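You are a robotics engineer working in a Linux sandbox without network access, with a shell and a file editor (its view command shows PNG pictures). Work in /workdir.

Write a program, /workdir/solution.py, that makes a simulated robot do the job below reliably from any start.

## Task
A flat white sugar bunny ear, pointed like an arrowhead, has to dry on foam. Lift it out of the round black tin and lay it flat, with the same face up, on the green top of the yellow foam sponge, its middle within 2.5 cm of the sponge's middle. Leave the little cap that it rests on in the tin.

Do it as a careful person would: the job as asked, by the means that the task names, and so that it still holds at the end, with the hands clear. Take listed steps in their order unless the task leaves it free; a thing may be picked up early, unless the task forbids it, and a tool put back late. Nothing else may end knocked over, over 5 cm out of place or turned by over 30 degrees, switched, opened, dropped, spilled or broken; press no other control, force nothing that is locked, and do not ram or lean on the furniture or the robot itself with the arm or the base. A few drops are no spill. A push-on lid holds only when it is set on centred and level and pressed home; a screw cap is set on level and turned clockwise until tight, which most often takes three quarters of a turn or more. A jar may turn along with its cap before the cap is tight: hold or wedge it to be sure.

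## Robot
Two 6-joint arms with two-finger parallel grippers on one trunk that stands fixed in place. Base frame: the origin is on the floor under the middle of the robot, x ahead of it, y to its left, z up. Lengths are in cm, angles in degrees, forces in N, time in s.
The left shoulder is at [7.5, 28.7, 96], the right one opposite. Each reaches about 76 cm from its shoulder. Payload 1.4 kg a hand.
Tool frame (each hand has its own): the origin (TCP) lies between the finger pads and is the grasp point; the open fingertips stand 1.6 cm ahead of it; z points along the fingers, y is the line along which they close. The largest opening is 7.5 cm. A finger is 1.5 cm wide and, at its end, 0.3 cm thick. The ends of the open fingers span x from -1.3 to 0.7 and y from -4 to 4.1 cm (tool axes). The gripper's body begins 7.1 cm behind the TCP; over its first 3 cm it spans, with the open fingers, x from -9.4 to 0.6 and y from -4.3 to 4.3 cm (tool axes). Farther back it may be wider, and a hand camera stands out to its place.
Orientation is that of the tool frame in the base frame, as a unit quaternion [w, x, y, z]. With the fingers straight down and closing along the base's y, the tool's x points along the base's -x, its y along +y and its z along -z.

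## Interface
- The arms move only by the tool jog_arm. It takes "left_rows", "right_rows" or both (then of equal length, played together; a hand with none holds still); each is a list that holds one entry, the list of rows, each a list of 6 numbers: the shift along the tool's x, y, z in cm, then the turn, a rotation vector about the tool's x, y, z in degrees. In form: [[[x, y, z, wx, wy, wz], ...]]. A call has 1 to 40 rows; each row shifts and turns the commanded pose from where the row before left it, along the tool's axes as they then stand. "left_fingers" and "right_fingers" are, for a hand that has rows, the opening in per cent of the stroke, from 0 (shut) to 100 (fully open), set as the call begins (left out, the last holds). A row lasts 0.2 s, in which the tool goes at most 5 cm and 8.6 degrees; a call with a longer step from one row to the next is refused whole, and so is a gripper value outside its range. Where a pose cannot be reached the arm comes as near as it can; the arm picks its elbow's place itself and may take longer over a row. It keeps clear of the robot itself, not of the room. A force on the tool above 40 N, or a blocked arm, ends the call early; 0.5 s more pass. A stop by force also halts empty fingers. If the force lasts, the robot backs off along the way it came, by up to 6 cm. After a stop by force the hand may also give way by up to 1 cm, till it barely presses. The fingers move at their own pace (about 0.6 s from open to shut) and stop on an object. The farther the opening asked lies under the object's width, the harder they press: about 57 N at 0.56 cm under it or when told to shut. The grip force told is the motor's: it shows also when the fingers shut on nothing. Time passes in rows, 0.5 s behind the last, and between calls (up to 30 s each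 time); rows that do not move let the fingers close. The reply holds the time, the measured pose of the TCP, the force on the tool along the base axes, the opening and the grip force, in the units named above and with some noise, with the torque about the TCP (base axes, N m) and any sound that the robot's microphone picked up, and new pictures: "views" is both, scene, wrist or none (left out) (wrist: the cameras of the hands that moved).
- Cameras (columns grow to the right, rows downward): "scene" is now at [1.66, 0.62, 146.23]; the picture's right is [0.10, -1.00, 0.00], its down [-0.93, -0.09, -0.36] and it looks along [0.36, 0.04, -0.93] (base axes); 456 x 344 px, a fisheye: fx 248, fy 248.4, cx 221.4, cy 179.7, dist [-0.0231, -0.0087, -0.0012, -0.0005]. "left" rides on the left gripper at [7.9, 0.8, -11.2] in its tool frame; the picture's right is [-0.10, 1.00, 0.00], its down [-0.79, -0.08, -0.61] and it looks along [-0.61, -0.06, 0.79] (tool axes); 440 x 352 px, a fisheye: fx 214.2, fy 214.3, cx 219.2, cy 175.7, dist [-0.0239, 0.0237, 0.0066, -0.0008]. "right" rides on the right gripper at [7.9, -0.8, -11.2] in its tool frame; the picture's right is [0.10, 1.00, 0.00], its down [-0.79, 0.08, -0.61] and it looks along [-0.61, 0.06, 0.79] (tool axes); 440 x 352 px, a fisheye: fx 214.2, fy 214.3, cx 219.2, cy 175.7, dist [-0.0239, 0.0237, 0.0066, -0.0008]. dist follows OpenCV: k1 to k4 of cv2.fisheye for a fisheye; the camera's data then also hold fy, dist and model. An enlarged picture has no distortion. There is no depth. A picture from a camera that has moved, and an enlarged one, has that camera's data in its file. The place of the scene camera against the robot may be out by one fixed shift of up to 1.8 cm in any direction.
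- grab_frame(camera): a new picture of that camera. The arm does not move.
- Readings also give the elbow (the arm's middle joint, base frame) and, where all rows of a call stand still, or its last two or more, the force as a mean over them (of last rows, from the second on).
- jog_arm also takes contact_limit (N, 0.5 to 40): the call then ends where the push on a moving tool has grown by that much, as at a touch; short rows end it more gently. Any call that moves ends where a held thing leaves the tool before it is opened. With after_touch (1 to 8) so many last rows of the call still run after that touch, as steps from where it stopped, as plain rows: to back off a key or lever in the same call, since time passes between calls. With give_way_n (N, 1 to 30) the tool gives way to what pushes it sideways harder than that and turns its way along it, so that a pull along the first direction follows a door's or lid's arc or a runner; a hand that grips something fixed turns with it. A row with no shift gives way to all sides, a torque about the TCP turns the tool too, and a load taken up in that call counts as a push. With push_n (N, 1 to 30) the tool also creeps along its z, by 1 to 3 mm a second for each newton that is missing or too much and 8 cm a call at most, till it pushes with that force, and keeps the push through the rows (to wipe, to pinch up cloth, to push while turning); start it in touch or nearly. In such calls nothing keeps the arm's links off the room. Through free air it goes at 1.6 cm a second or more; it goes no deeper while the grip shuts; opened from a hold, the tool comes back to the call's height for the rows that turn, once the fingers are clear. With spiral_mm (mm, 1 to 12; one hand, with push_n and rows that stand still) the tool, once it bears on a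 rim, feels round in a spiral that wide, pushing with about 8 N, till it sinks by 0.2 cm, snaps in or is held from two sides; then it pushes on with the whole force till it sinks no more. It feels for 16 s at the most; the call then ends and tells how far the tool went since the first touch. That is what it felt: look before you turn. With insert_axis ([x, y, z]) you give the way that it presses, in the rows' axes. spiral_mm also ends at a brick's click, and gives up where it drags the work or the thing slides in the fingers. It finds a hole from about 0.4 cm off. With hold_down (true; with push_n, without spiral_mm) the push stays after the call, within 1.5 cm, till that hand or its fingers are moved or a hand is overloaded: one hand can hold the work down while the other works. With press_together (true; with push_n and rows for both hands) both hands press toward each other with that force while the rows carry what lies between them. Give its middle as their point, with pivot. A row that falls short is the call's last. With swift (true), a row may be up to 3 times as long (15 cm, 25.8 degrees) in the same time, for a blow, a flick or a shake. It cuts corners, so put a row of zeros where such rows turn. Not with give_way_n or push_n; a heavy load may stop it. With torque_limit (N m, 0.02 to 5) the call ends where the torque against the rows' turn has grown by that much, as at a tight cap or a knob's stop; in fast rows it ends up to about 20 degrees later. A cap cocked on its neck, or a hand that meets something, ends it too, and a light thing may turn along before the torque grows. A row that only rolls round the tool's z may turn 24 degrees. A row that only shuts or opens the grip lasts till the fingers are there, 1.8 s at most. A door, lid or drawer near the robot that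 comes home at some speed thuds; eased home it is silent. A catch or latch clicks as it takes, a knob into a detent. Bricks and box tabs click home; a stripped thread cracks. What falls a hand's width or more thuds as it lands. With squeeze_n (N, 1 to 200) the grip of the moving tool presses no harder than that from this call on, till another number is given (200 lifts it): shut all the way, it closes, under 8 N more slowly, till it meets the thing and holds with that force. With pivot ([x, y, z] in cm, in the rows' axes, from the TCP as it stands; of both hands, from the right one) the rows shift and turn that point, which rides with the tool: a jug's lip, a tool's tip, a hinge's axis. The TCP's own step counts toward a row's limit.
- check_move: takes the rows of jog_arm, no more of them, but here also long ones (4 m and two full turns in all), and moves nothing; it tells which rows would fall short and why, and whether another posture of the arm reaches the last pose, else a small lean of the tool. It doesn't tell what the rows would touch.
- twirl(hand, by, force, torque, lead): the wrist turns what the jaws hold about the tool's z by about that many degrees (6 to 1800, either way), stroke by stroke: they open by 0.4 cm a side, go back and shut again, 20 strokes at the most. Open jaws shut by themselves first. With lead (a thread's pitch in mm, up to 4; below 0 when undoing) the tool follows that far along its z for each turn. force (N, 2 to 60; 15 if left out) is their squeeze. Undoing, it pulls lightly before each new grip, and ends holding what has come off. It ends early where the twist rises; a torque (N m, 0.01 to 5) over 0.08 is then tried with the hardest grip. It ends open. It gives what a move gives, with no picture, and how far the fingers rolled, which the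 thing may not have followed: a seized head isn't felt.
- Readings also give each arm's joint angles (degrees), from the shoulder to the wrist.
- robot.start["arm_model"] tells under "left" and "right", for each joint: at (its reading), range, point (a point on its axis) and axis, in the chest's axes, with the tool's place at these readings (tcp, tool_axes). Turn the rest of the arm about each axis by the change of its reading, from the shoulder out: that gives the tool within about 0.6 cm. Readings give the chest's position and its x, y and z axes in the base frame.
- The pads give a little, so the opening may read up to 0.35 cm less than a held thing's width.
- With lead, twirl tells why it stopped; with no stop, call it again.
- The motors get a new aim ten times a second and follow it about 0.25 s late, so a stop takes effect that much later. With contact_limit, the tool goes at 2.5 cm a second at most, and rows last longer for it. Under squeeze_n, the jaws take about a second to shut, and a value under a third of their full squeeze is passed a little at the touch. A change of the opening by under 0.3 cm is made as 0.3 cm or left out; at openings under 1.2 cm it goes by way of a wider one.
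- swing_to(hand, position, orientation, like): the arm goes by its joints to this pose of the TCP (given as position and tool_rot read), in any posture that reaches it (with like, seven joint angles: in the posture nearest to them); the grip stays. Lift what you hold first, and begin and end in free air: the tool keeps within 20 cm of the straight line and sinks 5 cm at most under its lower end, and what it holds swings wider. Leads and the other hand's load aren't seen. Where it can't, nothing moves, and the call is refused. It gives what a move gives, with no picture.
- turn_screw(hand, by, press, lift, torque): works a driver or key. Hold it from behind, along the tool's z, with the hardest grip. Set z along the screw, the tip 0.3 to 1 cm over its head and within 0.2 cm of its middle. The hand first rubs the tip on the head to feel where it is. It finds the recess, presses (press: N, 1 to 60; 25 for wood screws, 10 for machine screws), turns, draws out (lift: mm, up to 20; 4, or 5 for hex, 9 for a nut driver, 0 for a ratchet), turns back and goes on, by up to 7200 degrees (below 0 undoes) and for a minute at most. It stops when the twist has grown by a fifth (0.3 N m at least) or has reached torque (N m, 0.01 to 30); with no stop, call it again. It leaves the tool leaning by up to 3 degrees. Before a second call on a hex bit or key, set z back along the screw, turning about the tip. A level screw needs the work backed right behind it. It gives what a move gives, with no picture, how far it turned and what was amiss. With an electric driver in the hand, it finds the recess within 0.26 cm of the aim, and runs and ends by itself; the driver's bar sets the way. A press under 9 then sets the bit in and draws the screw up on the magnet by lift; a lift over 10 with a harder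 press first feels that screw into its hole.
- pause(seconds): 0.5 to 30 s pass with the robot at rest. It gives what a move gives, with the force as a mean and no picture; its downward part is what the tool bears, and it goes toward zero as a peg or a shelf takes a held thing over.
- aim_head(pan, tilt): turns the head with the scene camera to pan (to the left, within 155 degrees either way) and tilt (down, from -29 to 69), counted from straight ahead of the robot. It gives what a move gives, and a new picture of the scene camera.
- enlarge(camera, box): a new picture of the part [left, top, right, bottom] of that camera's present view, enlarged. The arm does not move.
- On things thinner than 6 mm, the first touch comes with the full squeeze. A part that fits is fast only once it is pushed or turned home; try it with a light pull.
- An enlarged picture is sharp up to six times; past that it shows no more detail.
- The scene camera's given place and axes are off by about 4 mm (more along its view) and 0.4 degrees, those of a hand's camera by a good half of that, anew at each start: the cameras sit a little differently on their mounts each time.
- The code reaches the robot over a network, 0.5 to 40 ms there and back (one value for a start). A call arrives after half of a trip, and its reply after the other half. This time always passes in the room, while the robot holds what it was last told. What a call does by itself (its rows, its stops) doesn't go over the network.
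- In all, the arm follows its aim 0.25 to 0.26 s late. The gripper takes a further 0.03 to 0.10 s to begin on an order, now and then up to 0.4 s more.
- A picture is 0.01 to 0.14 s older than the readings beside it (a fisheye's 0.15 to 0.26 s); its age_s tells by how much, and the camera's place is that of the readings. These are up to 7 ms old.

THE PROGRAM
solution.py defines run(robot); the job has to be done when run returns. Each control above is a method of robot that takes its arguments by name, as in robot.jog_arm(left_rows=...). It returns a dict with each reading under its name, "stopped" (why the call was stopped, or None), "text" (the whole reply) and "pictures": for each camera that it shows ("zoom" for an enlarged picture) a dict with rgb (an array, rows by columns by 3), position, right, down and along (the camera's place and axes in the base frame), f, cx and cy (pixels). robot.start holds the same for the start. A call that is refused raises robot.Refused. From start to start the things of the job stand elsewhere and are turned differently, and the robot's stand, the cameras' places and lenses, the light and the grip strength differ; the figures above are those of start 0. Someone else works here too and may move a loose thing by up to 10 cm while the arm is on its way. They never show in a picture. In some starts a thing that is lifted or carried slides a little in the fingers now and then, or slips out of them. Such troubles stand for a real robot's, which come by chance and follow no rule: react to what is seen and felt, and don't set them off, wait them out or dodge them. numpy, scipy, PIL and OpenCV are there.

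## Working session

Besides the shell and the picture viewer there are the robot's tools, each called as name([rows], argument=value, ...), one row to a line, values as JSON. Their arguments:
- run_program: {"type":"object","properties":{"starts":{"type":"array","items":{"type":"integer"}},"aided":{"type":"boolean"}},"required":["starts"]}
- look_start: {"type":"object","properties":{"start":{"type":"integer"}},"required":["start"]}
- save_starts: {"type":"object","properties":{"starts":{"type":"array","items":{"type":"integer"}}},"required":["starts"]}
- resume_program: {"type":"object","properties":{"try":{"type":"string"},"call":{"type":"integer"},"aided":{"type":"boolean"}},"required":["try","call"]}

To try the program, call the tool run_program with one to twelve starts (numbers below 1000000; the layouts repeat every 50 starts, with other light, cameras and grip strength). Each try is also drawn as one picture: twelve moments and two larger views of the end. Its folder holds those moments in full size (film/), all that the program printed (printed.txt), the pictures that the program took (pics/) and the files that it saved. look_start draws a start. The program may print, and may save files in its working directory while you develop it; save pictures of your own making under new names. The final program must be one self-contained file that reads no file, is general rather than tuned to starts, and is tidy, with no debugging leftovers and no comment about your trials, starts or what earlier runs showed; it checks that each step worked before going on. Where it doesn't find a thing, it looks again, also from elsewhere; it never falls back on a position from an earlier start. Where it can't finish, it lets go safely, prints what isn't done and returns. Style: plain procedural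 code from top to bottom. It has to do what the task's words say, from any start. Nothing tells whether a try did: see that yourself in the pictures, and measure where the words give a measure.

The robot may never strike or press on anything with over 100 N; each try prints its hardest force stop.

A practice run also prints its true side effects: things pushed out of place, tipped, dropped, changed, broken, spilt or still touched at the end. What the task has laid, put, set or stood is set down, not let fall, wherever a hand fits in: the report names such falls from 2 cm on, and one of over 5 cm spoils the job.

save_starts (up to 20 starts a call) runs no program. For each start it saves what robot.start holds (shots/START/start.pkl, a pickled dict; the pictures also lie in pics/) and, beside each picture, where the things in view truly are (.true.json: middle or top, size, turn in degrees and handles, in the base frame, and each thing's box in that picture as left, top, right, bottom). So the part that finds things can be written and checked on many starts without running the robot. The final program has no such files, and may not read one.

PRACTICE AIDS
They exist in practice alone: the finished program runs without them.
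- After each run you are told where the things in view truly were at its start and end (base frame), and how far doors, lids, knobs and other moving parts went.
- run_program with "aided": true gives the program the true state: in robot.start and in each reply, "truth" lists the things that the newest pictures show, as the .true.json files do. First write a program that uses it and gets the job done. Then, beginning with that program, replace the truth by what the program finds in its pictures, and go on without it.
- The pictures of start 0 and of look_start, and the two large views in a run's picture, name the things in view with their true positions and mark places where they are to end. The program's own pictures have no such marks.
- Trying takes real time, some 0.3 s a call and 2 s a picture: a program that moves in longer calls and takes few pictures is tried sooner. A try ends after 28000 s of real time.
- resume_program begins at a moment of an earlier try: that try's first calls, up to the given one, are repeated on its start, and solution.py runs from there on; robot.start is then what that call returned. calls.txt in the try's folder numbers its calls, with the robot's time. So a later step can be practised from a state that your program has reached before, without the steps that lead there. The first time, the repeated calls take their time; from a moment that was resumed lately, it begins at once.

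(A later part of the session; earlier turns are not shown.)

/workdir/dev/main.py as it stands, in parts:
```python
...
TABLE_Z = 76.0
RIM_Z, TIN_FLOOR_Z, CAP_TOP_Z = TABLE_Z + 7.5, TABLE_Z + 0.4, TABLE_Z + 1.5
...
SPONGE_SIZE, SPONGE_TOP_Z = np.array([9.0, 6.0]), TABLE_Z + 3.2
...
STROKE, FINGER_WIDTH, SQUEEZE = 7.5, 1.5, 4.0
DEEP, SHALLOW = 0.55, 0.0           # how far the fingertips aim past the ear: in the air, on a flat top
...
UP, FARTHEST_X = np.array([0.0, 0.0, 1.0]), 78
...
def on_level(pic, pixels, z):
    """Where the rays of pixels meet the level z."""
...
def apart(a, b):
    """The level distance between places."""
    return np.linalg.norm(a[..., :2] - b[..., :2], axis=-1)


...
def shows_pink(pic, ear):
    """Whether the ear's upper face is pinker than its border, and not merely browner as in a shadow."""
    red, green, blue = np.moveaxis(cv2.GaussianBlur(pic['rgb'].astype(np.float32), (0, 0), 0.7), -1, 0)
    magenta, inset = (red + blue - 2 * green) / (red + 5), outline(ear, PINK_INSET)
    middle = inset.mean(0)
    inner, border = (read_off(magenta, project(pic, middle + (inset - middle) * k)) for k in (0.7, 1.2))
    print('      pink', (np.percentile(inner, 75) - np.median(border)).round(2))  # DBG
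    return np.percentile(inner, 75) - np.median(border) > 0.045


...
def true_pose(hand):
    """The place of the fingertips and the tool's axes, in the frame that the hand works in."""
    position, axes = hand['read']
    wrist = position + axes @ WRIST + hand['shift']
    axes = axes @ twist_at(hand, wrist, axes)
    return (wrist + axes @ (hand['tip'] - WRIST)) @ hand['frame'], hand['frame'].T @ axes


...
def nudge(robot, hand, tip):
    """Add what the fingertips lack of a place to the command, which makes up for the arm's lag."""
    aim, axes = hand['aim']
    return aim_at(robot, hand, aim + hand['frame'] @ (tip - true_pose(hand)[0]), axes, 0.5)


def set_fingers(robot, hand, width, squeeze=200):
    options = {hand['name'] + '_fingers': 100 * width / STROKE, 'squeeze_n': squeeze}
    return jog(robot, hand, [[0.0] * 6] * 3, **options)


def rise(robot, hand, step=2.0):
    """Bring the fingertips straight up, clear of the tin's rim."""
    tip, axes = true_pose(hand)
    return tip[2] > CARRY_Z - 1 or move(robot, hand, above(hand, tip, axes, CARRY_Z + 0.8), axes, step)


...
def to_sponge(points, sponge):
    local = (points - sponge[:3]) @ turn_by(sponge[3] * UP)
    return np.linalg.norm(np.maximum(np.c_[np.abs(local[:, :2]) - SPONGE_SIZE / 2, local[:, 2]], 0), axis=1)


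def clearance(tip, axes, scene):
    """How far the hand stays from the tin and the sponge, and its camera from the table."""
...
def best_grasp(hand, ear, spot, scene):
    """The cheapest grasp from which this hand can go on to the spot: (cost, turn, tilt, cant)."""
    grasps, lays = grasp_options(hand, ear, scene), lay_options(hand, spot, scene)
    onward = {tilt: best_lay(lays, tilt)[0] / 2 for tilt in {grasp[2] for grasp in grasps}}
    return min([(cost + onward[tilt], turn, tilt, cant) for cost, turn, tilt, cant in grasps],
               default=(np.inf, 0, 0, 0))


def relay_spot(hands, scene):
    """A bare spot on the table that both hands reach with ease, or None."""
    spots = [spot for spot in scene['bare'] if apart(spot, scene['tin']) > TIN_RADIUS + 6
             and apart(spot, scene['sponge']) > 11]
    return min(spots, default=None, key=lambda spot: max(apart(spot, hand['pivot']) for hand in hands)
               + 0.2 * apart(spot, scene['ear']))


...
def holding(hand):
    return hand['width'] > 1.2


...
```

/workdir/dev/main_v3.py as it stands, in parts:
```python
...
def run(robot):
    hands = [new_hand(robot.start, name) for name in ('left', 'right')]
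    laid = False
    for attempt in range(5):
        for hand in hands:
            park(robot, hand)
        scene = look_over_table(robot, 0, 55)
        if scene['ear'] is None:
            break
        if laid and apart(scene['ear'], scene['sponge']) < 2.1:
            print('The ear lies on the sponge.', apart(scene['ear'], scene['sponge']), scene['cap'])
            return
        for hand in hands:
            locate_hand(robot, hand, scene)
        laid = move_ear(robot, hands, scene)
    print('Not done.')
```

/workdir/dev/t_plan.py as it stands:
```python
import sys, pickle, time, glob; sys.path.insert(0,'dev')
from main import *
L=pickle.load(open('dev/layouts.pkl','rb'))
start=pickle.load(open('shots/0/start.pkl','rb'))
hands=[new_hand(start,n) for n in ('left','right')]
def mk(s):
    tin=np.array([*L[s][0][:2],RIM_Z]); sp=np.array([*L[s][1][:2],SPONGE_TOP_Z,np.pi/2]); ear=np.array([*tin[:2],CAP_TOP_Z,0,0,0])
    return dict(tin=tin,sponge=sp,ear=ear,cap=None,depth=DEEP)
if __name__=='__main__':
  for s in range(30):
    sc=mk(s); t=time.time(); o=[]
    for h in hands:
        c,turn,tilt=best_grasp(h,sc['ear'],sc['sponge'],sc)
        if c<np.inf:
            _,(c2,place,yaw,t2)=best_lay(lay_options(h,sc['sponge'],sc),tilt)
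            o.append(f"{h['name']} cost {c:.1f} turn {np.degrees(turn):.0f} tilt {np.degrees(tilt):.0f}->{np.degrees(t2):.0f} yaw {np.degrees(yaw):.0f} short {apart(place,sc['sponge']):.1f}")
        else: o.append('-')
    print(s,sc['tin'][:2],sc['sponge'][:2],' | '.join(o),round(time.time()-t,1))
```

```bash
cd /workdir; sed -n 380,760p dev/main.py
```

```text
    return placed(hand, pic)


def close_up(robot, hand, point, half=36):
    return take_in(hand, enlarge_at(robot, hand['name'], placed(hand, hand['lens']), point, half))


def locate_hand(robot, hand, scene):
    """Match the table's grain to the map to learn the hand's true pose; gives the picture or None."""
    pic = robot.grab_frame(camera=hand['name'])['pictures'][hand['name']]
    seen = take_in(hand, pic)
    cells, marks = grain_marks(top_view([seen], TABLE_Z))
    if len(cells) < 30:
        return None
    map_cells, map_marks = scene['grain']
    pairs = [(a.queryIdx, a.trainIdx) for a, b in cv2.BFMatcher().knnMatch(marks, map_marks, k=2)
             if a.distance < 0.8 * b.distance]
    if len(pairs) < 30:
        print('      NOT located', len(pairs))  # DBG
        return None
    here, there = cells[[a for a, _ in pairs]], map_cells[[b for _, b in pairs]]
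    agree = cv2.findHomography(here, there, cv2.RANSAC, 3)[1].ravel() > 0
    if agree.sum() < 30:
        print('      NOT located', len(pairs), agree.sum())  # DBG
        return None
    pixels, points = project(seen, map_points(here[agree], TABLE_Z)), map_points(there[agree], TABLE_Z)

    known = np.r_[hand['shift'], hand['twist']]
    leeway = np.repeat([0.5, 0.025], 3) * (0.7 if known.any() else 5)

    def misses(x):
        gaps = project(placed(dict(hand, shift=x[:3], twist=x[3:]), pic), points) - pixels
        return np.r_[gaps.ravel(), (x - known) / leeway]
    fit = least_squares(misses, known, loss='soft_l1', f_scale=0.5)
    if np.linalg.norm(fit.x[:3]) > 5 or np.linalg.norm(fit.x[3:]) > np.radians(14):
        print('      NOT located', fit.x)  # DBG
        return None
    hand.update(shift=fit.x[:3], twist=fit.x[3:])
    print('      located', hand['name'], agree.sum(), fit.x[:3], np.degrees(fit.x[3:]), 'tip', true_pose(hand)[0])  # DBG
    return placed(hand, pic)


def see_fingertip(robot, hand, side):
    """Where one open finger shows on the tool's plane through TIP: (y of its back, z of its end)."""
    step = 0.008
    y, z = np.meshgrid(side * (STROKE / 2 + np.arange(-0.8, 1.6, step)), np.arange(3.4, -1.4, -step))
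    tip, axes = true_pose(hand)
    pic = close_up(robot, hand, tip + axes @ ([TIP[0], side * STROKE / 2, 1.0] - hand['tip']))
    tip, axes = true_pose(hand)
    grey = sample(pic, tip + (np.stack([0 * y + TIP[0], y, z], -1) - hand['tip']) @ axes.T).mean(-1)
    dark, light = np.percentile(grey, [3, 70])
    count, labels, stats, _ = cv2.connectedComponentsWithStats((grey < (dark + light) / 2).astype(np.uint8))
    if count < 2 or light < 2 * dark + 20:
        return None
    finger = labels == 1 + np.argmax(stats[1:, cv2.CC_STAT_AREA])
    end = np.argmax(finger.sum(1) >= 5)
    rows = np.arange(end + round(0.3 / step), end + round(1.3 / step))
    if end < 5 or rows[-1] >= len(finger):
        return None
    back = y[0, -1 - np.argmax(finger[rows, ::-1], 1)]
    if np.std(back - np.polyval(np.polyfit(rows, back, 1), rows)) > 0.01:
        return None
    return np.array([back.mean(), z[end, 0]])


def locate_fingertips(robot, hand):
    """Measure the fingertips' place before the hand's camera, against the bright room."""
    for yaw, tilt in ((0, 68), (25, 70), (-20, 65), (15, 80), (-10, 55)):
        if hand['tip_seen']:
            break
        move(robot, hand, np.array([44, 42 * hand['side'], 103]),
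             tool_axes(np.radians(yaw) * hand['side'], np.radians(tilt)), step=4.0)
        set_fingers(robot, hand, STROKE)
        ends = [see_fingertip(robot, hand, side) for side in (-1, 1)]
        if ends[0] is not None and ends[1] is not None:
            seen = np.array([TIP[0], *(ends[0] + ends[1]) / 2])
            tip = hand['eye'] + (seen - hand['eye']) * TIP_SPAN / (ends[1][0] - ends[0][0])
            print('      tips', hand['name'], yaw, tilt, tip)  # DBG
            if np.linalg.norm(tip - TIP) < 1.4:
                hand['tip'], hand['tip_seen'] = tip, True
    return hand['tip_seen']


# ---------------------------------------------------------------- moving a hand

def jog(robot, hand, rows, **options):
    """Play rows and let the hand come to rest; False if the call ended early."""
    name = hand['name']
    try:
        reply = robot.jog_arm(**{name + '_rows': [rows + [[0.0] * 6] * 2]}, **options)
    except robot.Refused as reason:
        print('A move of the', name, 'hand was refused:', reason)
        hand['aim'] = hand['read']
        return False
    hand['read'], hand['width'] = read_pose(reply, name), reply[name + '_gripper_width']
    if reply['stopped'] or 'out of reach' in reply['text']:
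        print('The', name, 'hand stopped early:', reply['stopped'] or 'out of reach')
        print('      ', [l for l in reply['text'].split('\n') if not l.startswith(('left_', 'right_', 'chest', 'head'))], reply[name + '_joint angles'], 'tip', true_pose(hand)[0], 'slack', slack(hand, *true_pose(hand)), slack(hand, *true_pose(dict(hand, read=hand['aim']))))  # DBG
        hand['aim'] = hand['read']
        return False
    return True


def posture(hand, position, axes):
    """The arm at a read pose: (shoulder to wrist in cm, then the elbow's and the wrist's bend and its roll)."""
    wrist = position + axes @ WRIST - hand['pivot']
    out = heading(np.arctan2(wrist[1], wrist[0]))
    lean = np.arctan2(axes[:, 2] @ out, -axes[2, 2])
    ahead = wrist @ out - hand['shoulder_out'] - WRIST_LINK * np.sin(lean)
    over = wrist[2] + WRIST_LINK * np.cos(lean)
    span = np.hypot(ahead, over)
    elbow = np.arccos(np.clip((span ** 2 - FOREARM ** 2 - UPPER_ARM ** 2) / (2 * UPPER_ARM * FOREARM), -1, 1))
    forearm = np.arctan2(over, ahead) - np.arctan2(UPPER_ARM * np.sin(elbow), FOREARM + UPPER_ARM * np.cos(elbow))
    return span, *np.degrees([elbow, np.pi / 2 + forearm - lean, wrist_roll(hand, wrist + hand['pivot'], axes)])


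def aim_at(robot, hand, position, axes, step):
    """Shift the commanded pose along a straight line, by at most step cm a row.

    Rows are shorter where the elbow has to turn fast, or the shoulder would lag and the hand dip."""
    start, now = hand['aim']
    shift, turn = position - start, Rotation.from_matrix(now.T @ axes).as_rotvec()
    parts = np.linspace(0, 1, 31)
    elbows = [posture(hand, start + shift * part, now @ turn_by(turn * part))[1] for part in parts]
    least = max(np.linalg.norm(shift) / step, np.degrees(np.linalg.norm(turn)) / (2 * step), 0.9)
    clock = np.r_[0, np.cumsum(np.maximum(np.abs(np.diff(elbows)) / (1 + step), least * parts[1]))]
    rows = []
    for share in np.diff(np.interp(np.linspace(0, clock[-1], int(clock[-1]) + 2), clock, parts)):
        rows.append(np.r_[now.T @ shift * share, np.degrees(turn) * share].tolist())
        now = now @ turn_by(turn * share)
    hand['aim'] = position, axes
    return all(jog(robot, hand, rows[i:i + 38]) for i in range(0, len(rows), 38))


def move(robot, hand, tip, axes, step=3.0):
    """Send the fingertips to a pose; they stop up to a centimetre short of it."""
    return aim_at(robot, hand, *pose_to_read(hand, tip, axes), step)


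def nudge(robot, hand, tip):
    """Add what the fingertips lack of a place to the command, which makes up for the arm's lag."""
    aim, axes = hand['aim']
    return aim_at(robot, hand, aim + hand['frame'] @ (tip - true_pose(hand)[0]), axes, 0.5)


def set_fingers(robot, hand, width, squeeze=200):
    options = {hand['name'] + '_fingers': 100 * width / STROKE, 'squeeze_n': squeeze}
    return jog(robot, hand, [[0.0] * 6] * 3, **options)


def rise(robot, hand, step=2.0):
    """Bring the fingertips straight up, clear of the tin's rim."""
    tip, axes = true_pose(hand)
    return tip[2] > CARRY_Z - 1 or move(robot, hand, above(hand, tip, axes, CARRY_Z + 0.8), axes, step)


def ease(robot, hand, toward):
    """Go to a high pose on a bearing from the shoulder where all joints are far from their ends."""
    tip = np.array([*(hand['pivot'] + 46 * heading(toward))[:2], RIM_Z + 14])
    return move(robot, hand, tip, tool_axes(toward, np.radians(55)), 3.5)


def travel(robot, hand, tip, axes, step):
    """Move above the things: straight, or else by way of an easy pose."""
    if move(robot, hand, tip, axes, step):
        return True
    ease(robot, hand, bearing(hand, true_pose(hand)[0]))
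    return move(robot, hand, tip, axes, step)


def park(robot, hand):
    """Take the hand up and away to its side, out of the scene camera's view of the table."""
    for _ in range(3):
        rise(robot, hand)
        if true_pose(hand)[0][2] > RIM_Z + 1 and travel(
                robot, hand, np.array([27, 46 * hand['side'], 100]), tool_axes(0, np.radians(15)), 4.0):
            return


# ---------------------------------------------------------------- choosing poses

def slack(hand, tip, axes):
    """How far the arm stays from its limits at a pose; three degrees count as a centimetre."""
    span, _, bend, roll = posture(hand, *pose_to_read(hand, tip, axes))
    return min(UPPER_ARM + FOREARM - span, span - 15, (BEND_LIMIT - bend) / 3, (ROLL_LIMIT - abs(roll)) / 3)


def to_wall(points, tin):
    beside = np.abs(apart(points, tin) - TIN_RADIUS + TIN_WALL / 2) - TIN_WALL / 2
    return np.hypot(np.maximum(beside, 0), np.maximum(points[:, 2] - RIM_Z, 0))


def to_sponge(points, sponge):
    local = (points - sponge[:3]) @ turn_by(sponge[3] * UP)
    return np.linalg.norm(np.maximum(np.c_[np.abs(local[:, :2]) - SPONGE_SIZE / 2, local[:, 2]], 0), axis=1)


def clearance(tip, axes, scene):
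    """How far the hand stays from the tin and the sponge, and its camera from the table."""
    balls, radii = tip + (HAND_BALLS[:, :3] - TIP) @ axes.T, HAND_BALLS[:, 3]
    gaps = to_wall(balls, scene['tin'])
    if tip[2] < SPONGE_TOP_Z - 1.5:
        gaps = np.minimum(gaps, to_sponge(balls, scene['sponge']))
    return min((gaps - radii).min(), balls[0, 2] - radii[0] - TABLE_Z)


def in_sight(ear, eye, scene):
    """Whether a camera at eye sees the ear past the tin and the sponge."""
    line = np.linspace(ear[:3] + EAR_THICKNESS * UP, eye, 50)[3:]
    return to_wall(line, scene['tin']).min() > 0.25 and to_sponge(line, scene['sponge']).min() > 0.2


def above(hand, tip, axes, z):
    """The place at the level z on the way up from tip, drawn in where the arm's reach is short."""
    top = np.array([*tip[:2], z])
    return top - heading(bearing(hand, tip)) * np.clip(2.5 - slack(hand, top, axes), 0, 0.35 * abs(z - tip[2]))


def tightness(hand, tip, axes, scene):
    """A cost that grows as a pose, or the way up from it, nears the arm's limits or a thing."""
    reach = slack(hand, tip, axes)
    room = clearance(tip, axes, scene) if reach > 0.7 else 0
    if room > 0.25:
        top = above(hand, tip, axes, CARRY_Z)
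        reach = min(reach, slack(hand, top, axes))
        room = min(room, *(clearance(tip + (top - tip) * part, axes, scene) for part in (0.3, 0.6)))
    return 5 / reach ** 2 + 2.6 / room ** 2 if reach > 0.7 and room > 0.25 else np.inf


def grip(ear, yaw, tilt, depth):
    """Where the fingertips' corners go to have the ear in the middle of the pads, and the width they meet."""
    rim = outline(ear, EAR_RIM)
    across = rim @ heading(yaw + np.pi / 2)
    touch = rim[[across.argmin(), across.argmax()]].mean(0)
    sunk, slope = touch[2] - rim[:, 2].min() + EAR_THICKNESS / 2 + depth, max(abs(np.tan(tilt)), 0.01)
    behind = (min(sunk / slope, 1.3) - sunk * slope) / 2 * heading(yaw)
    if tilt < 0:    # leant backward, the far corners are the lowest
        behind = -behind - FINGER_WIDTH * tool_axes(yaw, tilt)[:, 0]
    return touch - sunk * UP - behind, np.ptp(across)


def cap_in_way(tip, yaw, width, cap):
    """How deep the fingertips' path cuts into the bare cap."""
    path = np.array([tip + ahead * heading(yaw) + side * (width / 2 + out) * heading(yaw + np.pi / 2)
                     for ahead in (0, 0.7, 1.4) for side in (-1, 1) for out in (0, 0.9)])
    return 0 if cap is None else max(0, CAP_RADIUS + 0.4 - apart(path, cap).min())


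def grasp_styles(raised):
    """Grasps to choose from: (cost, turn of the hand from the ear's yaw, tilt, cant), in degrees.

    The cap is wider than the ear but shorter, so on the cap the ear is taken by its two ends, and there
    is room to cant the hand for more reach.  Off a flat top it is best taken by its long sides."""
    if raised:
        return [((skew / 7) ** 2 + ((tilt - 20) / 12) ** 2 + (cant / 8) ** 2, ends + skew, tilt, cant)
                for ends in (90, 270) for skew in range(-16, 17, 8)
                for tilt in np.arange(0, 46, 2.5) for cant in range(-10, 11, 5)]
    turns = ([(abs(skew) / 8, sides + skew) for sides in (0, 180) for skew in range(-45, 46, 15)]
             + [(3 + abs(skew) / 8, ends + skew) for ends in (90, 270) for skew in range(-24, 25, 8)])
    return [(cost + ((tilt - 10) / 12) ** 2 + abs(tilt) / 8 * (60 < turn % 180 < 120), turn, tilt, 0)
            for cost, turn in turns for tilt in np.arange(-20, 46, 2.5)]


def grasp_options(hand, ear, scene):
    """The grasps that this hand has reach and room for: (cost, turn, tilt, cant)."""
    options = []
    for cost, *angles in grasp_styles(raised=scene['depth'] == DEEP):
        turn, tilt, cant = np.radians(angles)
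        tip, width = grip(ear, ear[3] + turn, tilt, scene['depth'])
        axes = tool_axes(ear[3] + turn, tilt, cant)
        cost += tightness(hand, tip, axes, scene)
        if cost < np.inf:
            eye = tip + axes @ (hand['eye'] - TIP)
            cost += sum(2 * (not in_sight(ear, eye + height * UP, scene)) for height in (0, 1, 2, 4, 7, 12))
            options.append((cost + 8 * cap_in_way(tip, ear[3] + turn, width, scene['cap']), turn, tilt, cant))
    return options


def lay_options(hand, spot, scene):
    """Ways to bring the ear to a spot, or a little short of it: (cost, place, yaw, tilt)."""
    toward = bearing(hand, spot[:3])
    options = []
    for short in (0, 0.6, 1.2):
        place = spot[:3] - short * heading(toward)
        for swing in range(-60, 61, 15):
            for tilt in np.radians(np.arange(8, 63, 3)):
                yaw = toward + np.radians(swing)
                cost = tightness(hand, place - 0.5 * heading(yaw), tool_axes(yaw, tilt), scene)
                if cost < np.inf:
                    options.append((cost + (swing / 40) ** 2 + 4 * short ** 2, place, yaw, tilt))
        if len(options) > 12:
            break
    return options


def best_lay(lays, grasp_tilt):
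    """The cheapest way to lay an ear that was taken at grasp_tilt, and its cost; tipping it costs."""
    costs = [lay[0] + (np.degrees(lay[3] - grasp_tilt) / 14) ** 2
             if abs(lay[3] - grasp_tilt) < np.radians(43) else np.inf for lay in lays]
    return (min(costs), lays[np.argmin(costs)]) if costs else (np.inf, None)


def best_grasp(hand, ear, spot, scene):
    """The cheapest grasp from which this hand can go on to the spot: (cost, turn, tilt, cant)."""
    grasps, lays = grasp_options(hand, ear, scene), lay_options(hand, spot, scene)
    onward = {tilt: best_lay(lays, tilt)[0] / 2 for tilt in {grasp[2] for grasp in grasps}}
    return min([(cost + onward[tilt], turn, tilt, cant) for cost, turn, tilt, cant in grasps],
               default=(np.inf, 0, 0, 0))


def relay_spot(hands, scene):
    """A bare spot on the table that both hands reach with ease, or None."""
    spots = [spot for spot in scene['bare'] if apart(spot, scene['tin']) > TIN_RADIUS + 6
             and apart(spot, scene['sponge']) > 11]
    return min(spots, default=None, key=lambda spot: max(apart(spot, hand['pivot']) for hand in hands)
               + 0.2 * apart(spot, scene['ear']))


def plan(hands, scene):
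    """The hand and the spot for the ear's next move: the sponge, or else a stop on the way to it."""
    for spot in (scene['sponge'], relay_spot(hands, scene)):
        if spot is not None and (spot is scene['sponge'] or apart(spot, scene['ear']) > 3):
            costs = [best_grasp(hand, scene['ear'], spot, scene)[0] for hand in hands]
            print('   plan', spot, np.array(costs))  # DBG
            if min(costs) < np.inf:
                return hands[np.argmin(costs)], spot
    return None, None


# ---------------------------------------------------------------- the steps of the job

def find_ear(scene, pics, leeway):
    """Look for the ear in pictures and set it on the level of what it lies on."""
    fits = [(*fit_ear(pic, shape, CAP_TOP_Z, leeway), pic) for shape in (PINK_INSET, EAR_RIM) for pic in pics]
    score, ear, pic = max(fits, key=lambda fit: fit[0])
    print('      ear scores', np.array([fit[0] for fit in fits]))  # DBG
    if score < 0.76:
        return
    pixel = project(pic, ear[:3])
    level = CAP_TOP_Z if scene['cap'] is None else TIN_FLOOR_Z
    if to_sponge(on_level(pic, pixel[None], SPONGE_TOP_Z), scene['sponge'])[0] == 0:
        level = SPONGE_TOP_Z
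    elif apart(on_level(pic, pixel, level), scene['tin']) > TIN_RADIUS:
        level = TABLE_Z
    scene.update(ear=np.r_[on_level(pic, pixel, level), ear[3], 0, 0], pink_up=shows_pink(pic, ear),
                 depth=DEEP if level == CAP_TOP_Z else SHALLOW)


def look_over_table(robot, pan, tilt):
    """What the scene camera shows of the table and the things; None without the tin or the sponge."""
    lens = robot.aim_head(pan=pan, tilt=tilt)['pictures']['scene']
    pics = [enlarge_at(robot, 'scene', lens, [48, y, TABLE_Z], 75) for y in (-27, 0, 27)]
    tin, sponge, view = find_tin(pics), find_sponge(pics), top_view(pics, TABLE_Z)
    if tin is None or sponge is None:
        print('The', 'tin' if tin is None else 'sponge', 'is not seen.')
        return None
    scene = {'tin': tin, 'sponge': sponge, 'cap': find_cap(pics, tin), 'ear': None,
             'grain': grain_marks(view), 'bare': bare_spots(view)}
    find_ear(scene, pics, FAR_OFF)
    print('   scene tin', scene['tin'], 'sponge', scene['sponge'], 'ear', scene['ear'], scene.get('pink_up'))  # DBG
    return scene


def look_by_hand(robot, hand, scene):
    """Look into the places that the tin and the sponge hide from the scene camera."""
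    for thing, back in ((scene['tin'], 8), (scene['sponge'], 0), (scene['tin'], -8)):
        toward = bearing(hand, thing[:3])
        for roll in (-87, 87):
            axes = tool_axes(toward, np.radians(35)) @ turn_by(np.radians(roll) * UP)
            eye = np.array([*thing[:2], CARRY_Z + 15]) - back * heading(toward)
            tip = eye + axes @ (hand['tip'] - hand['eye'])
            if scene['ear'] is None and slack(hand, tip, axes) > 1 and move(robot, hand, tip, axes, 4.0):
                pic = locate_hand(robot, hand, scene)
                if pic is not None:
                    find_ear(scene, [pic], LYING)
    park(robot, hand)


def survey(robot, hands):
    """Take the hands away and find the things, with the head and then the hands; None if one is missing."""
    for hand in hands:
```

```bash
cd /workdir; sed -n 760,1100p dev/main.py; cat dev/mk.py; cat dev/p_drop.py
```

```text
    for hand in hands:
        park(robot, hand)
    scene = None
    for pan, tilt in ((0, 55), (14, 64), (-14, 46)):
        seen = look_over_table(robot, pan, tilt)
        scene = scene if seen is None else seen
        if scene is not None and scene['ear'] is not None:
            break
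    if scene is None:
        return None
    for hand in hands:
        locate_hand(robot, hand, scene)
        if scene['ear'] is None:
            look_by_hand(robot, hand, scene)
    return None if scene['ear'] is None else scene


def vantage(hand, tip, axes, ear, yaw, scene):
    """The fingertips' place, shifted ahead as far as the hand's camera needs to see all of the ear."""
    near_side = ear[:3] - heading(yaw)
    for ahead in range(0, 13, 3):
        view = tip + ahead * heading(yaw)
        if slack(hand, view, axes) > 0.5 and in_sight(near_side, view + axes @ (hand['eye'] - TIP), scene):
            return view
    return tip


def approach(robot, hand, scene, spot):
    """Come down over the ear in stages, looking at each; gives (ear, turn, tilt) or None."""
    ear = scene['ear']
    _, turn, tilt, cant = best_grasp(hand, ear, spot, scene)
    seen_close = False
    for stage, z in enumerate((CARRY_Z + 2, CARRY_Z + 1, ear[2] + 6, ear[2] + 3)):
        axes = tool_axes(ear[3] + turn, tilt, cant)
        tip, width = grip(ear, ear[3] + turn, tilt, scene['depth'])
        goal = above(hand, tip, axes, z)
        if stage == 0:
            goal = vantage(hand, goal, axes, ear, ear[3] + turn, scene)
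        if not (travel if stage < 2 else move)(robot, hand, goal, axes, 3.0):
            return None
        if stage == 0:
            locate_hand(robot, hand, scene)
        elif stage == 1:
            set_fingers(robot, hand, width + 1.3)
        pic = close_up(robot, hand, ear[:3])
        score, seen = fit_ear(pic, PINK_INSET, ear[2], LYING)
        if score < 0.6:
            score, seen = fit_ear(pic, EAR_RIM, ear[2], LYING)
        print('   approach', round(z, 1), seen, round(score, 2))  # DBG
        if score < 0.45 or np.linalg.norm(seen[:3] - ear[:3]) > 2.5:
            may_be_hidden = stage in (1, 2) or seen_close or not in_sight(ear, pic['position'], scene)
            if scene['depth'] == DEEP or not may_be_hidden:
                print('The ear is not where it was seen.')
                return None
            continue
        seen_close = stage >= 2
        scene['pink_up'] |= shows_pink(pic, seen)
        if score < 0.62:
            continue
        hand['shift'] = hand['shift'] + ear[:3] - seen[:3]
        turn += np.pi * round((ear[3] - seen[3]) / np.pi)
        ear = np.r_[ear[:3], seen[3:]]
        if stage == 0:
            cost, turn, tilt, cant = best_grasp(hand, ear, spot, scene)
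            print('   grasp', hand['name'], round(cost, 2), np.degrees([turn, tilt, cant]), 'slack', slack(hand, grip(ear, ear[3] + turn, tilt, scene['depth'])[0], tool_axes(ear[3] + turn, tilt, cant)).round(1))  # DBG
            if cost == np.inf:
                return None
    return ear, turn, tilt


def track(robot, hand, ear, leeway, within):
    """The ear's pose as the hand's camera now shows its pink inset near the given pose, or None."""
    score, seen = fit_ear(close_up(robot, hand, ear[:3]), PINK_INSET, ear[2], leeway)
    print('      see', seen, round(score, 2), 'w', hand['width'], 'tip-ear', true_pose(hand)[0] - (ear if score < 0.6 else seen)[:3])  # DBG
    return seen if score > 0.6 and np.linalg.norm(seen[:3] - ear[:3]) < within else None


def pinch(robot, hand, ear, yaw, tilt, depth, leeway):
    """Lower the fingertips on either side of the ear and shut them.

    Gives the ear's mid-level rim about the fingertips, in tool axes, or None."""
    for height in (1.4, 1.1, 1.1, 1.1, 0.5, 0, -0.1, -0.1):
        tip = true_pose(hand)[0]
        goal, width = grip(ear, yaw, tilt, depth)
        if height == 1.1 and apart(goal, tip) < 0.2:
            continue
        if height < 0 and tip[2] < goal[2] + 0.12:
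            break
        goal[2] = min(goal[2] + height, tip[2] - 0.35 * (height == 0))
        if height < 1.4:    # a stretched arm overshoots small sideways steps
            goal[:2] = tip[:2] + 0.6 * (goal - tip)[:2]
        if not nudge(robot, hand, goal):
            return None
        seen = track(robot, hand, ear, leeway, 0.7)
        ear = ear if seen is None else seen
    set_fingers(robot, hand, 0, SQUEEZE)
    for _ in range(5):
        if hand['width'] > width + 0.05:    # the fingertips bear too hard on the top to slide over it
            print('      stalled', hand['width'], width, true_pose(hand)[0] - ear[:3])  # DBG
            nudge(robot, hand, true_pose(hand)[0] + 0.2 * UP)
    track(robot, hand, ear, leeway, 0.7)  # DBG
    if not (1.8 < hand['width'] < 2.4 or -0.55 < hand['width'] - width < 0.35):
        print('The fingers did not close on the ear alone.')
        return None
    tip, axes = true_pose(hand)
    rim = (outline(ear, (*EAR_RIM[:2], EAR_THICKNESS / 2)) - tip) @ axes
    return rim - [0, rim[:, 1].mean(), 0]


def holding(hand):
    return hand['width'] > 1.2


def lift(robot, hand):
    """Raise the held ear clear of the tin's rim; False if it stays behind or has to be put back."""
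    tip, axes = true_pose(hand)
    nudge(robot, hand, above(hand, tip, axes, tip[2] + 3.2))
    print('   lifted', hand['width'])  # DBG
    if holding(hand):
        move(robot, hand, above(hand, tip, axes, CARRY_Z), axes, 2.0)
    print('   risen', hand['width'], true_pose(hand)[0])  # DBG
    clear = true_pose(hand)[0][2] > RIM_Z + 1.5
    if holding(hand) and not clear:
        move(robot, hand, tip, axes, 1.0)
    return holding(hand) and clear


def take_over(robot, hand, ear, yaw):
    """Come up to the ear that the other hand holds and pinch it between that hand's fingers."""
    for height in (8, 5, 3):
        tip, width = grip(ear, yaw, TAKER_TILT, DEEP)
        if not move(robot, hand, tip + height * UP, tool_axes(yaw, TAKER_TILT)):
            return None
        if height == 8:
            set_fingers(robot, hand, width + 1.3)
        ear = track(robot, hand, ear, HELD, 3.0)
        if ear is None:
            print('The pink face does not show on the other side.')
            return None
    return pinch(robot, hand, ear, yaw, TAKER_TILT, DEEP, HELD)


def turn_over(robot, giver, taker, rim, tilt):
    """Hold the ear up on edge and let the other hand take it from its pink side; gives its rim there."""
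    side = taker['side']
    swing, quarter = turn_by(np.radians(15) * side * UP), turn_by([side * np.pi / 2, 0, 0])
    ease(robot, taker, np.radians(20) * side)
    ease(robot, giver, np.radians(30) * side)
    taken = None
    if move(robot, giver, np.array([45, 20 * side, RIM_Z + 11]), swing @ quarter @ tool_axes(0, tilt)) and holding(giver):
        taker['frame'] = swing @ quarter.T
        tip, axes = true_pose(giver)
        points = (tip + rim @ axes.T) @ taker['frame']
        middle = points.mean(0)
        ear = np.r_[middle - EAR_THICKNESS / 2 * UP, np.arctan2(*(points[0] - middle)[1::-1]), 0, 0]
        taken = take_over(robot, taker, ear, side * np.pi / 2)
        taker['frame'] = np.eye(3)
    empty, full = (taker, giver) if taken is None else (giver, taker)
    set_fingers(robot, empty, 5.0)
    tip, axes = true_pose(empty)
    move(robot, empty, tip - axes[:, 2] * max(0, 7 - np.linalg.norm(tip - true_pose(full)[0])), axes, 1.5)
    ease(robot, empty, np.radians(20) * empty['side'])
    park(robot, empty)
    ease(robot, full, np.radians(30) * empty['side'])
    return taken


def follow_sponge(robot, hand, scene, low):
    """Check the sponge's place from above it, or else with the head; True if the hand has to come again."""
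    pic = locate_hand(robot, hand, scene)
    sponge = None if pic is None or pic['position'][2] < SPONGE_TOP_Z + 6 else find_sponge([pic])
    moved = np.inf if sponge is None else apart(sponge, scene['sponge'])
    print('      sponge', sponge, 'w', hand['width'])  # DBG
    if (2.5 if low else 1.2) < moved < 12:
        scene['sponge'][:] = sponge
        return True
    if moved >= 12 and not low and not scene.get('looked again'):
        scene['looked again'] = True
        ease(robot, hand, np.radians(20) * hand['side'])
        seen = look_over_table(robot, 0, 55)
        if seen is not None:
            scene['sponge'][:] = seen['sponge']
        return True
    return False


def lay(robot, hand, scene, spot, rim, grasp_tilt):
    """Carry the ear to the spot and let it go just above it; pressing would shove the light sponge."""
    low = False
    for _ in range(10):
        cost, way = best_lay(lay_options(hand, spot, scene), grasp_tilt)
        if cost == np.inf:
            return False
        _, place, yaw, tilt = way
        print('   lay', round(cost, 2), place, np.degrees([yaw, tilt]))  # DBG
        axes = tool_axes(yaw, tilt)
        about = rim @ axes.T
        goal = place - [*about.mean(0)[:2], min(about[:, 2].min() - EAR_THICKNESS / 2, 0)]
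        there = (move if low else travel)(
            robot, hand, above(hand, goal, axes, goal[2] + 2.5 if low else CARRY_Z), axes, 2.5)
        if not holding(hand):
            return False
        if spot is not scene['sponge']:
            locate_hand(robot, hand, scene)
        elif follow_sponge(robot, hand, scene, low):
            there = False
        if there and low:
            break
        low = there
        if not there:
            rise(robot, hand)
    for height in (1.7, 0.9, 0.3, 0.3, 0.3, 0.3):
        nudge(robot, hand, np.r_[goal[:2], min(goal[2] + height, true_pose(hand)[0][2])])
        print('      down', true_pose(hand)[0] - goal, hand['width'])  # DBG
        if not holding(hand):
            return False
        if true_pose(hand)[0][2] < goal[2] + 0.5:
            set_fingers(robot, hand, hand['width'] + 1.6)
            return True
    return False


def move_ear(robot, hands, scene):
    """Take the ear one move toward lying pink face up on the sponge; True if it was set down."""
    hand, spot = plan(hands, scene)
    if hand is None:
        print('Neither hand can get at the ear.')
        return False
    other = hands[1] if hand is hands[0] else hands[0]
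    way = approach(robot, hand, scene, spot) if locate_fingertips(robot, hand) else None
    if way is None:
        return False
    ear, turn, tilt = way
    relay, face_down = relay_spot(hands, scene), not scene['pink_up']
    if face_down and (abs(np.sin(turn)) > 0.6 or tilt < 0) and relay is not None and apart(relay, ear) > 3:
        spot, face_down = relay, False      # turning it over needs a square grip, so first bring it into the open
    if face_down:
        locate_fingertips(robot, other)
    rim = pinch(robot, hand, ear, ear[3] + turn, tilt, scene['depth'], LYING)
    if rim is not None and lift(robot, hand):
        taken = turn_over(robot, hand, other, rim, tilt) if face_down else None
        if taken is not None:
            hand, rim, tilt, spot = other, taken, TAKER_TILT, scene['sponge']
        for place in (spot, relay, ear[:3]):
            if place is not None and holding(hand) and lay(robot, hand, scene, place, rim, tilt):
                return True
    set_fingers(robot, hand, 4.7)
    return False


def pink_face_up(robot, hands, scene):
    """Whether the pink face is up, as it was in the tin; a hand looks closely if the head does not see it."""
    hand, spot = (None, None) if scene['pink_up'] else plan(hands, scene)
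    if hand is not None:
        approach(robot, hand, scene, spot)
        park(robot, hand)
    return scene['pink_up']


def run(robot):
    hands = [new_hand(robot.start, name) for name in ('left', 'right')]
    set_down = False
    for attempts_left in range(8, -1, -1):
        scene = survey(robot, hands)
        if scene is None:
            print('Not done: the ear, the tin or the sponge could not be found.')
            return
        off_middle = apart(scene['ear'], scene['sponge'])
        if set_down and off_middle < 1.9 and pink_face_up(robot, hands, scene):
            print('Done: the ear lies pink face up on the sponge, %.1f cm from its middle.' % off_middle)
            if scene['cap'] is None:
                print('Not confirmed: the cap could not be seen in the tin.')
            return
        set_down = attempts_left > 0 and move_ear(robot, hands, scene)
    print('Not done: the ear has not been laid face up on the middle of the sponge.')
"""solution.py = a dev program with its prints sent to log.txt and its close-ups kept for tests."""
import sys
s=open('dev/main.py').read()+''.join('\n\n'+open(f).read() for f in sys.argv[1:])
s=s.replace('def run(robot):','def job(robot):')
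s+='''

def run(robot):
    import builtins, traceback, pickle
    out, shots = [], []
    def log(*a):
        line = ' '.join(str(x) for x in a)
        out.append(line)
        if line[:1].isupper():
            builtins.print(line[:150])
    plain = close_up
    def kept(robot, hand, point, *a, **k):
        pic = plain(robot, hand, point, *a, **k)
        shots.append(dict(pic, rgb=cv2.imencode('.png', pic['rgb'])[1], point=np.array(point), tip=true_pose(hand), width=hand['width'], line=len(out)))
        return pic
    globals().update(print=log, close_up=kept)
    if 'patch' in globals():
        patch(robot)
    try:
        job(robot)
    except Exception:
        log('Crash', traceback.format_exc()[-140:])
        out.append(traceback.format_exc())
    open('log.txt', 'w').write('\\n'.join(out) + '\\n')
    pickle.dump(shots, open('shots.pkl', 'wb'))
'''
open('solution.py','w').write(s)
def patch(robot):
    plain_lay, flags = lay, {'first': True}
    rng = np.random.default_rng(SEED + int(robot.start['pictures']['scene']['rgb'].sum() % 9973))
    def my_lay(robot, hand, scene, spot, rim, tilt):
        if not flags['first']:
            return plain_lay(robot, hand, scene, spot, rim, tilt)
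        flags['first'] = False
        _, (_, place, yaw, t) = best_lay(lay_options(hand, spot, scene), tilt)
        tip, axes = true_pose(hand)
        goal, turn = np.r_[place[:2], CARRY_Z], Rotation.from_matrix(axes.T @ tool_axes(yaw, t)).as_rotvec()
        u = rng.uniform(0.0, 0.9)
        move(robot, hand, tip + (goal - tip) * u, axes @ turn_by(turn * u))
        now = hand['aim'][1]
        step = now.T @ (goal - tip) / np.linalg.norm(goal - tip) * 2
        spin = rng.uniform(-4, 4, 3)
        robot.jog_arm(**{hand['name'] + '_rows': [[[*step, *spin]] * 2], hand['name'] + '_fingers': 60})
        hand['aim'] = hand['aim'][0] + now @ step * 2, now @ turn_by(np.radians(spin) * 2)
        jog(robot, hand, [])
        hand['width'] = 0
        print('Dropped at', round(u, 2), true_pose(hand)[0])
        return False
    globals().update(lay=my_lay)
SEED = 2
```

```bash
cd /workdir; cp dev/main.py dev/main_v7.py; cat dev/t_plan2.py; python dev/t_plan2.py > /tmp/plan_before.txt; cat /tmp/plan_before.txt
```

```text
import sys; sys.path.insert(0,'dev')
from t_plan import *
from multiprocessing import Pool
def one(s):
    sc=mk(s); o=[]
    for h in hands:
        G=grasp_options(h,sc['ear'],sc); lays=lay_options(h,sc['sponge'],sc)
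        on={t:best_lay(lays,t) for t in {g[2] for g in G}}
        c,g,turn,tilt,cant=min([(c+0.5*on[t][0],c,tu,t,ca) for c,tu,t,ca in G],default=(np.inf,0,0,0,0))
        if c<np.inf:
            c2,(_,place,yaw,t2)=on[tilt]
            tip,_=grip(sc['ear'],turn,tilt,DEEP)
            o.append(f"{h['name'][0]} g{g:5.1f} l{c2:5.1f} turn {np.degrees(turn):3.0f} tilt {np.degrees(tilt):.0f}->{np.degrees(t2):.0f} cant {np.degrees(cant):.0f} sl {slack(h,tip,tool_axes(turn,tilt,cant)):4.1f}/{slack(h,place,tool_axes(yaw,t2)):4.1f} short {apart(place,sc['sponge']):.1f}")
        else: o.append('-')
    return f"{s:2d} {sc['tin'][:2]} {sc['sponge'][:2]} "+' | '.join(o)
if __name__=='__main__':
    print('\n'.join(Pool(4).map(one,range(30))))
 0 [ 51. -15.] [48.7 18.1] l g 13.8 l  0.1 turn 278 tilt 38->38 cant 10 sl  1.7/16.1 short 0.0 | r g  0.9 l  2.7 turn  90 tilt 22->41 cant 0 sl  7.2/ 2.0 short 0.0
 1 [ 46.  -14.2] [47.8 19.2] l g  4.2 l  0.1 turn 270 tilt 25->26 cant 10 sl  1.7/16.2 short 0.0 | r g  0.7 l  2.8 turn  90 tilt 22->41 cant 0 sl 11.9/ 1.8 short 0.0
 2 [38.6 -7. ] [40.8 19.5] l g  0.7 l  0.0 turn 270 tilt 20->20 cant 0 sl  7.2/16.6 short 0.0 | r g  0.7 l  1.5 turn  90 tilt 22->32 cant 0 sl 16.2/ 1.9 short 0.0
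 3 [ 51.  -16.9] [51.3  2.6] l g 19.5 l  0.1 turn 278 tilt 40->41 cant 10 sl  1.2/13.3 short 0.0 | r g  0.7 l  1.0 turn  90 tilt 20->29 cant 0 sl  7.3/ 5.1 short 0.0
 4 [ 56.  -16.9] [58.5  0. ] - | r g  1.3 l  2.4 turn  90 tilt 20->32 cant 0 sl  2.5/ 1.9 short 0.0
 5 [ 55.5 -12. ] [50.3 22.9] l g 18.3 l  0.1 turn 278 tilt 42->41 cant 10 sl  1.4/15.4 short 0.0 | r g  1.7 l  5.8 turn  90 tilt 22->53 cant 0 sl  2.2/ 2.0 short 0.0
 6 [ 56. -14.] [57.  14.3] l g 24.5 l  0.1 turn 286 tilt 45->44 cant 10 sl  1.3/14.1 short 0.0 | r g  1.7 l  4.8 turn  90 tilt 22->50 cant 0 sl  2.2/ 2.4 short 0.0
 7 [ 51.  -12.9] [59.5 20.4] l g 11.7 l  0.1 turn 270 tilt 35->35 cant 10 sl  1.8/ 9.3 short 0.0 | r g  0.9 l 17.4 turn  90 tilt 22->59 cant 0 sl  6.8/ 0.7 short 1.2
 8 [51.  -2.5] [53.5 23. ] l g  1.9 l  0.1 turn 270 tilt 22->23 cant 5 sl  2.8/10.1 short 0.0 | r g  1.5 l  8.9 turn  90 tilt 22->56 cant 0 sl  3.2/ 0.9 short 0.0
 9 [46.4 -7. ] [45.7 27.3] l g  1.7 l  0.0 turn 270 tilt 22->23 cant 0 sl  2.2/18.1 short 0.0 | r g  0.8 l  6.6 turn  90 tilt 22->53 cant 0 sl  9.2/ 1.3 short 0.0
10 [ 51.  -12.1] [47.8 10.8] l g 10.9 l  0.1 turn 278 tilt 30->29 cant 10 sl  1.4/14.8 short 0.0 | r g  1.0 l  1.1 turn  90 tilt 22->29 cant 0 sl  6.6/ 2.6 short 0.0
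11 [41.8 -7. ] [50.9 24.8] l g  1.2 l  0.1 turn 270 tilt 22->23 cant 0 sl  5.7/12.8 short 0.0 | r g  0.7 l  8.0 turn  90 tilt 22->56 cant 0 sl 13.4/ 1.2 short 0.0
12 [ 50.4 -12. ] [51.9 22.1] l g  9.1 l  0.1 turn 270 tilt 30->29 cant 10 sl  1.5/14.2 short 0.0 | r g  0.9 l  6.2 turn  90 tilt 22->53 cant 0 sl  7.1/ 1.6 short 0.0
13 [ 51.  -12.5] [53.7  3.6] l g 11.3 l  0.4 turn 270 tilt 35->38 cant 10 sl  2.0/10.4 short 0.0 | r g  1.0 l  2.0 turn  90 tilt 22->29 cant 0 sl  6.7/ 2.4 short 0.0
14 [51.  -7.6] [52.4 20. ] l g  3.3 l  0.1 turn 270 tilt 25->26 cant 10 sl  2.4/12.0 short 0.0 | r g  1.3 l  5.1 turn  90 tilt 22->50 cant -5 sl  7.3/ 1.7 short 0.0
15 [ 51.  -23.6] [55.3  2.7] - | r g  0.7 l  1.4 turn  90 tilt 20->29 cant 0 sl  8.1/ 1.8 short 0.0
16 [ 46.  -15.7] [38.4  2.1] l g  7.2 l  0.1 turn 270 tilt 28->29 cant 10 sl  1.4/17.9 short 0.0 | r g  0.5 l  0.2 turn  90 tilt 18->17 cant 0 sl 11.6/ 9.7 short 0.0
17 [45.2 -7. ] [50.4 27.9] l g  1.4 l  0.1 turn 270 tilt 20->20 cant 0 sl  2.3/12.2 short 0.0 | r g  0.7 l 13.5 turn  90 tilt 22->59 cant 0 sl 10.3/ 0.6 short 0.6
18 [ 49.1 -12. ] [43.  18.8] l g  6.3 l  0.1 turn 270 tilt 28->26 cant 10 sl  1.8/16.1 short 0.0 | r g  0.8 l  1.7 turn  90 tilt 22->35 cant 0 sl  8.4/ 2.5 short 0.0
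19 [ 51.  -14.6] [47.9 21.7] l g 13.4 l  0.1 turn 278 tilt 38->38 cant 10 sl  2.0/14.6 short 0.0 | r g  0.9 l  4.0 turn  90 tilt 22->47 cant 0 sl  7.1/ 2.2 short 0.0
20 [ 56.  -17.3] [54.7 14.7] - | r g  1.5 l  3.8 turn  90 tilt 22->44 cant 0 sl  2.7/ 1.5 short 0.0
21 [ 48.2 -17. ] [48.5  9.7] l g 12.3 l  0.1 turn 270 tilt 38->38 cant 10 sl  1.8/17.7 short 0.0 | r g  0.6 l  1.3 turn  90 tilt 20->29 cant 0 sl 10.1/ 2.8 short 0.0
22 [ 51.  -14.1] [48.9 14.8] l g 12.7 l  0.1 turn 270 tilt 38->38 cant 10 sl  1.7/17.3 short 0.0 | r g  0.9 l  1.9 turn  90 tilt 22->35 cant 0 sl  7.0/ 1.7 short 0.0
23 [51.  -4.1] [58.4 12.4] l g  2.1 l  0.6 turn 270 tilt 25->29 cant 5 sl  2.6/ 5.7 short 0.0 | r g  1.5 l  7.6 turn  90 tilt 22->47 cant -5 sl  5.9/ 0.8 short 0.0
24 [51.  -7.1] [52.4 13.2] l g  3.3 l  0.1 turn 270 tilt 25->26 cant 10 sl  2.7/10.1 short 0.0 | r g  1.3 l  2.9 turn  90 tilt 22->41 cant -5 sl  7.1/ 2.5 short 0.0
25 [ 40. -12.] [35.5  9. ] l g  1.4 l  0.1 turn 270 tilt 20->20 cant 0 sl  2.6/16.4 short 0.0 | r g  0.5 l  0.2 turn  90 tilt 18->20 cant 0 sl 16.0/ 7.8 short 0.0
26 [56.  -8.8] [60.7  9.9] l g 14.4 l  0.3 turn 278 tilt 38->41 cant 10 sl  1.5/ 8.0 short 0.0 | r g  1.9 l  5.8 turn  90 tilt 22->50 cant -5 sl  3.0/ 1.6 short 0.0
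27 [49.4 -7. ] [49.9 10.3] l g  2.2 l  0.3 turn 270 tilt 25->26 cant 5 sl  2.2/11.3 short 0.0 | r g  1.0 l  2.1 turn  90 tilt 22->32 cant 0 sl  6.5/ 2.8 short 0.0
28 [ 51.  -23.5] [57.1  5.5] - | r g  0.8 l  2.1 turn  90 tilt 22->35 cant 0 sl  8.1/ 1.5 short 0.0
29 [ 43. -12.] [40.9 11. ] l g  1.9 l  0.1 turn 270 tilt 22->23 cant 5 sl  3.0/18.1 short 0.0 | r g  0.6 l  0.6 turn  90 tilt 20->26 cant 0 sl 13.7/ 5.7 short 0.0
```

```bash
cd /workdir; cat dev/summ.py; grep -h -B3 -A6 stalled runs/052_*/log.txt | head -80
```

```text
import sys,glob,re
for d in sorted(glob.glob(f'runs/{sys.argv[1]}_start*')):
    L=open(d+'/log.txt').read().split('\n'); o=[]
    for i,l in enumerate(L):
        t=l.strip()
        if t.startswith('grasp'): o.append('\n     '+re.sub(' +',' ',t[6:]))
        elif t.startswith('see'):
            m=re.search(r'tip-ear \[(.*)\]',t).group(1).split(); o.append(('?' if 'None' in t else '')+'%.1f'%float(m[2]))
        elif t.startswith('lifted'): o.append('w'+t[7:])
        elif t.startswith('risen'): o.append('r'+t.split()[1])
        elif t.startswith('lay'):
            x='L'+re.sub(' +',' ',t[t.rindex('['):])
            if o[-1]!=x: o.append(x)
        elif t.startswith('down'):
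            m=re.search(r'\[(.*)\]',t).group(1).split(); o.append('d%.1f'%float(m[2]))
        elif t.startswith('stalled'): o.append('STALL')
        elif t.startswith('NOT'): o.append('NOLOC')
        elif l[:1].isupper(): o.append('|'+t[:44]+'|')
    print(d[5:],' '.join(o).lstrip())
```

```bash
cd /workdir; python - <<'E'
s=open('dev/main.py').read()
def rep(a,b):
    global s
    assert s.count(a)==1,(s.count(a),a)
    s=s.replace(a,b)
# (a)
rep('''    for height in (1.7, 0.9, 0.3, 0.3, 0.3, 0.3):
        nudge(robot, hand, np.r_[goal[:2], min(goal[2] + height, true_pose(hand)[0][2])])
        print('      down', true_pose(hand)[0] - goal, hand['width'])  # DBG
        if not holding(hand):
            return False
        if true_pose(hand)[0][2] < goal[2] + 0.5:
            set_fingers(robot, hand, hand['width'] + 1.6)
            return True
    return False
''','''    return there and low and set_down(robot, hand, goal)
''')
rep('''def lay(robot, hand, scene, spot, rim, grasp_tilt):
    """Carry the ear to the spot and let it go just above it; pressing would shove the light sponge."""
''','''def set_down(robot, hand, goal):
    """Sink in ever shorter steps and let the ear go just short of the goal; pressing would shove the sponge."""
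    for _ in range(14):
        tip = true_pose(hand)[0]
        gap = tip[2] - goal[2]
        print('      down', tip - goal, hand['width'])  # DBG
        if not holding(hand):
            return False
        if gap < 0.55:
            set_fingers(robot, hand, hand['width'] + 1.6)
            return True
        nudge(robot, hand, np.r_[(goal if gap > 1.2 else tip)[:2], tip[2] - max(0.4 * gap, 0.25)])
    return False


def lay(robot, hand, scene, spot, rim, grasp_tilt):
    """Carry the ear to the spot and set it down there; False if that did not work."""
''')
rep('''        if there and low:
            break
        low = there
        if not there:
            rise(robot, hand)
    return there and low and set_down(robot, hand, goal)
''','''        if there and low:
            return set_down(robot, hand, goal)
        low = there
        if not there:
            rise(robot, hand)
    return False
''')
rep('''    set_down = False
    for attempts_left''','''    laid = False
    for attempts_left''')
rep("if set_down and off_middle","if laid and off_middle")
rep("        set_down = attempts_left > 0","        laid = attempts_left > 0")
# (b)
rep("np.median(border) > 0.045","np.median(border) > 0.1")
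rep("relay, face_down = relay_spot(hands, scene), not scene['pink_up']","relay, face_down = relay_spot(hands, scene), not scene['pink_up'] and scene['depth'] != DEEP")
# (c)
rep('''    if to_sponge(on_level(pic, pixel[None], SPONGE_TOP_Z), scene['sponge'])[0] == 0:
''','''    ray = np.array([on_level(pic, pixel, z) for z in np.linspace(SPONGE_TOP_Z, TABLE_Z + 1, 9)])
    if to_sponge(ray, scene['sponge']).min() < 0.3:
''')
# (d)
rep('''    room = clearance(tip, axes, scene) if reach > 0.7 else 0
    if room > 0.25:
''','''    room = clearance(tip, axes, scene) if reach > 0.7 else -1
    if room > -0.4:
''')
rep('''    return 5 / reach ** 2 + 2.6 / room ** 2 if reach > 0.7 and room > 0.25 else np.inf
''','''    if reach < 0.7 or room < -0.4:
        return np.inf
    return 5 / reach ** 2 + 2.6 / max(room, 0.25) ** 2 + 100 * max(0.25 - room, 0)
''')
rep('''    for spot in (scene['sponge'], relay_spot(hands, scene)):
        if spot is not None and (spot is scene['sponge'] or apart(spot, scene['ear']) > 3):
            costs = [best_grasp(hand, scene['ear'], spot, scene)[0] for hand in hands]
            print('   plan', spot, np.array(costs))  # DBG
            if min(costs) < np.inf:
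                return hands[np.argmin(costs)], spot
    return None, None
''','''    best_cost, best = np.inf, (None, None)
    for spot, detour in ((scene['sponge'], 0), (relay_spot(hands, scene), 30)):
        if spot is not None and detour < best_cost and (detour == 0 or apart(spot, scene['ear']) > 3):
            costs = [detour + best_grasp(hand, scene['ear'], spot, scene)[0] for hand in hands]
            print('   plan', spot, np.array(costs))  # DBG
            if min(costs) < best_cost:
                best_cost, best = min(costs), (hands[np.argmin(costs)], spot)
    return best
''')
# (e)
rep('''        ear = ear if seen is None else seen
    set_fingers(robot, hand, 0, SQUEEZE)
''','''        ear = ear if seen is None else seen
    if seen is None and ear[2] < CAP_TOP_Z - 0.5:    # the height is not sure, so go on down to the hard top
        for _ in range(2):
            nudge(robot, hand, true_pose(hand)[0] - 0.25 * UP)
            print('      feel', true_pose(hand)[0] - ear[:3])  # DBG
    set_fingers(robot, hand, 0, SQUEEZE)
''')
open('dev/main.py','w').write(s)
E
python dev/t_plan2.py > /tmp/plan_after.txt; diff /tmp/plan_before.txt /tmp/plan_after.txt; python dev/mk.py dev/p_drop.py
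```

```text
(no output)
```

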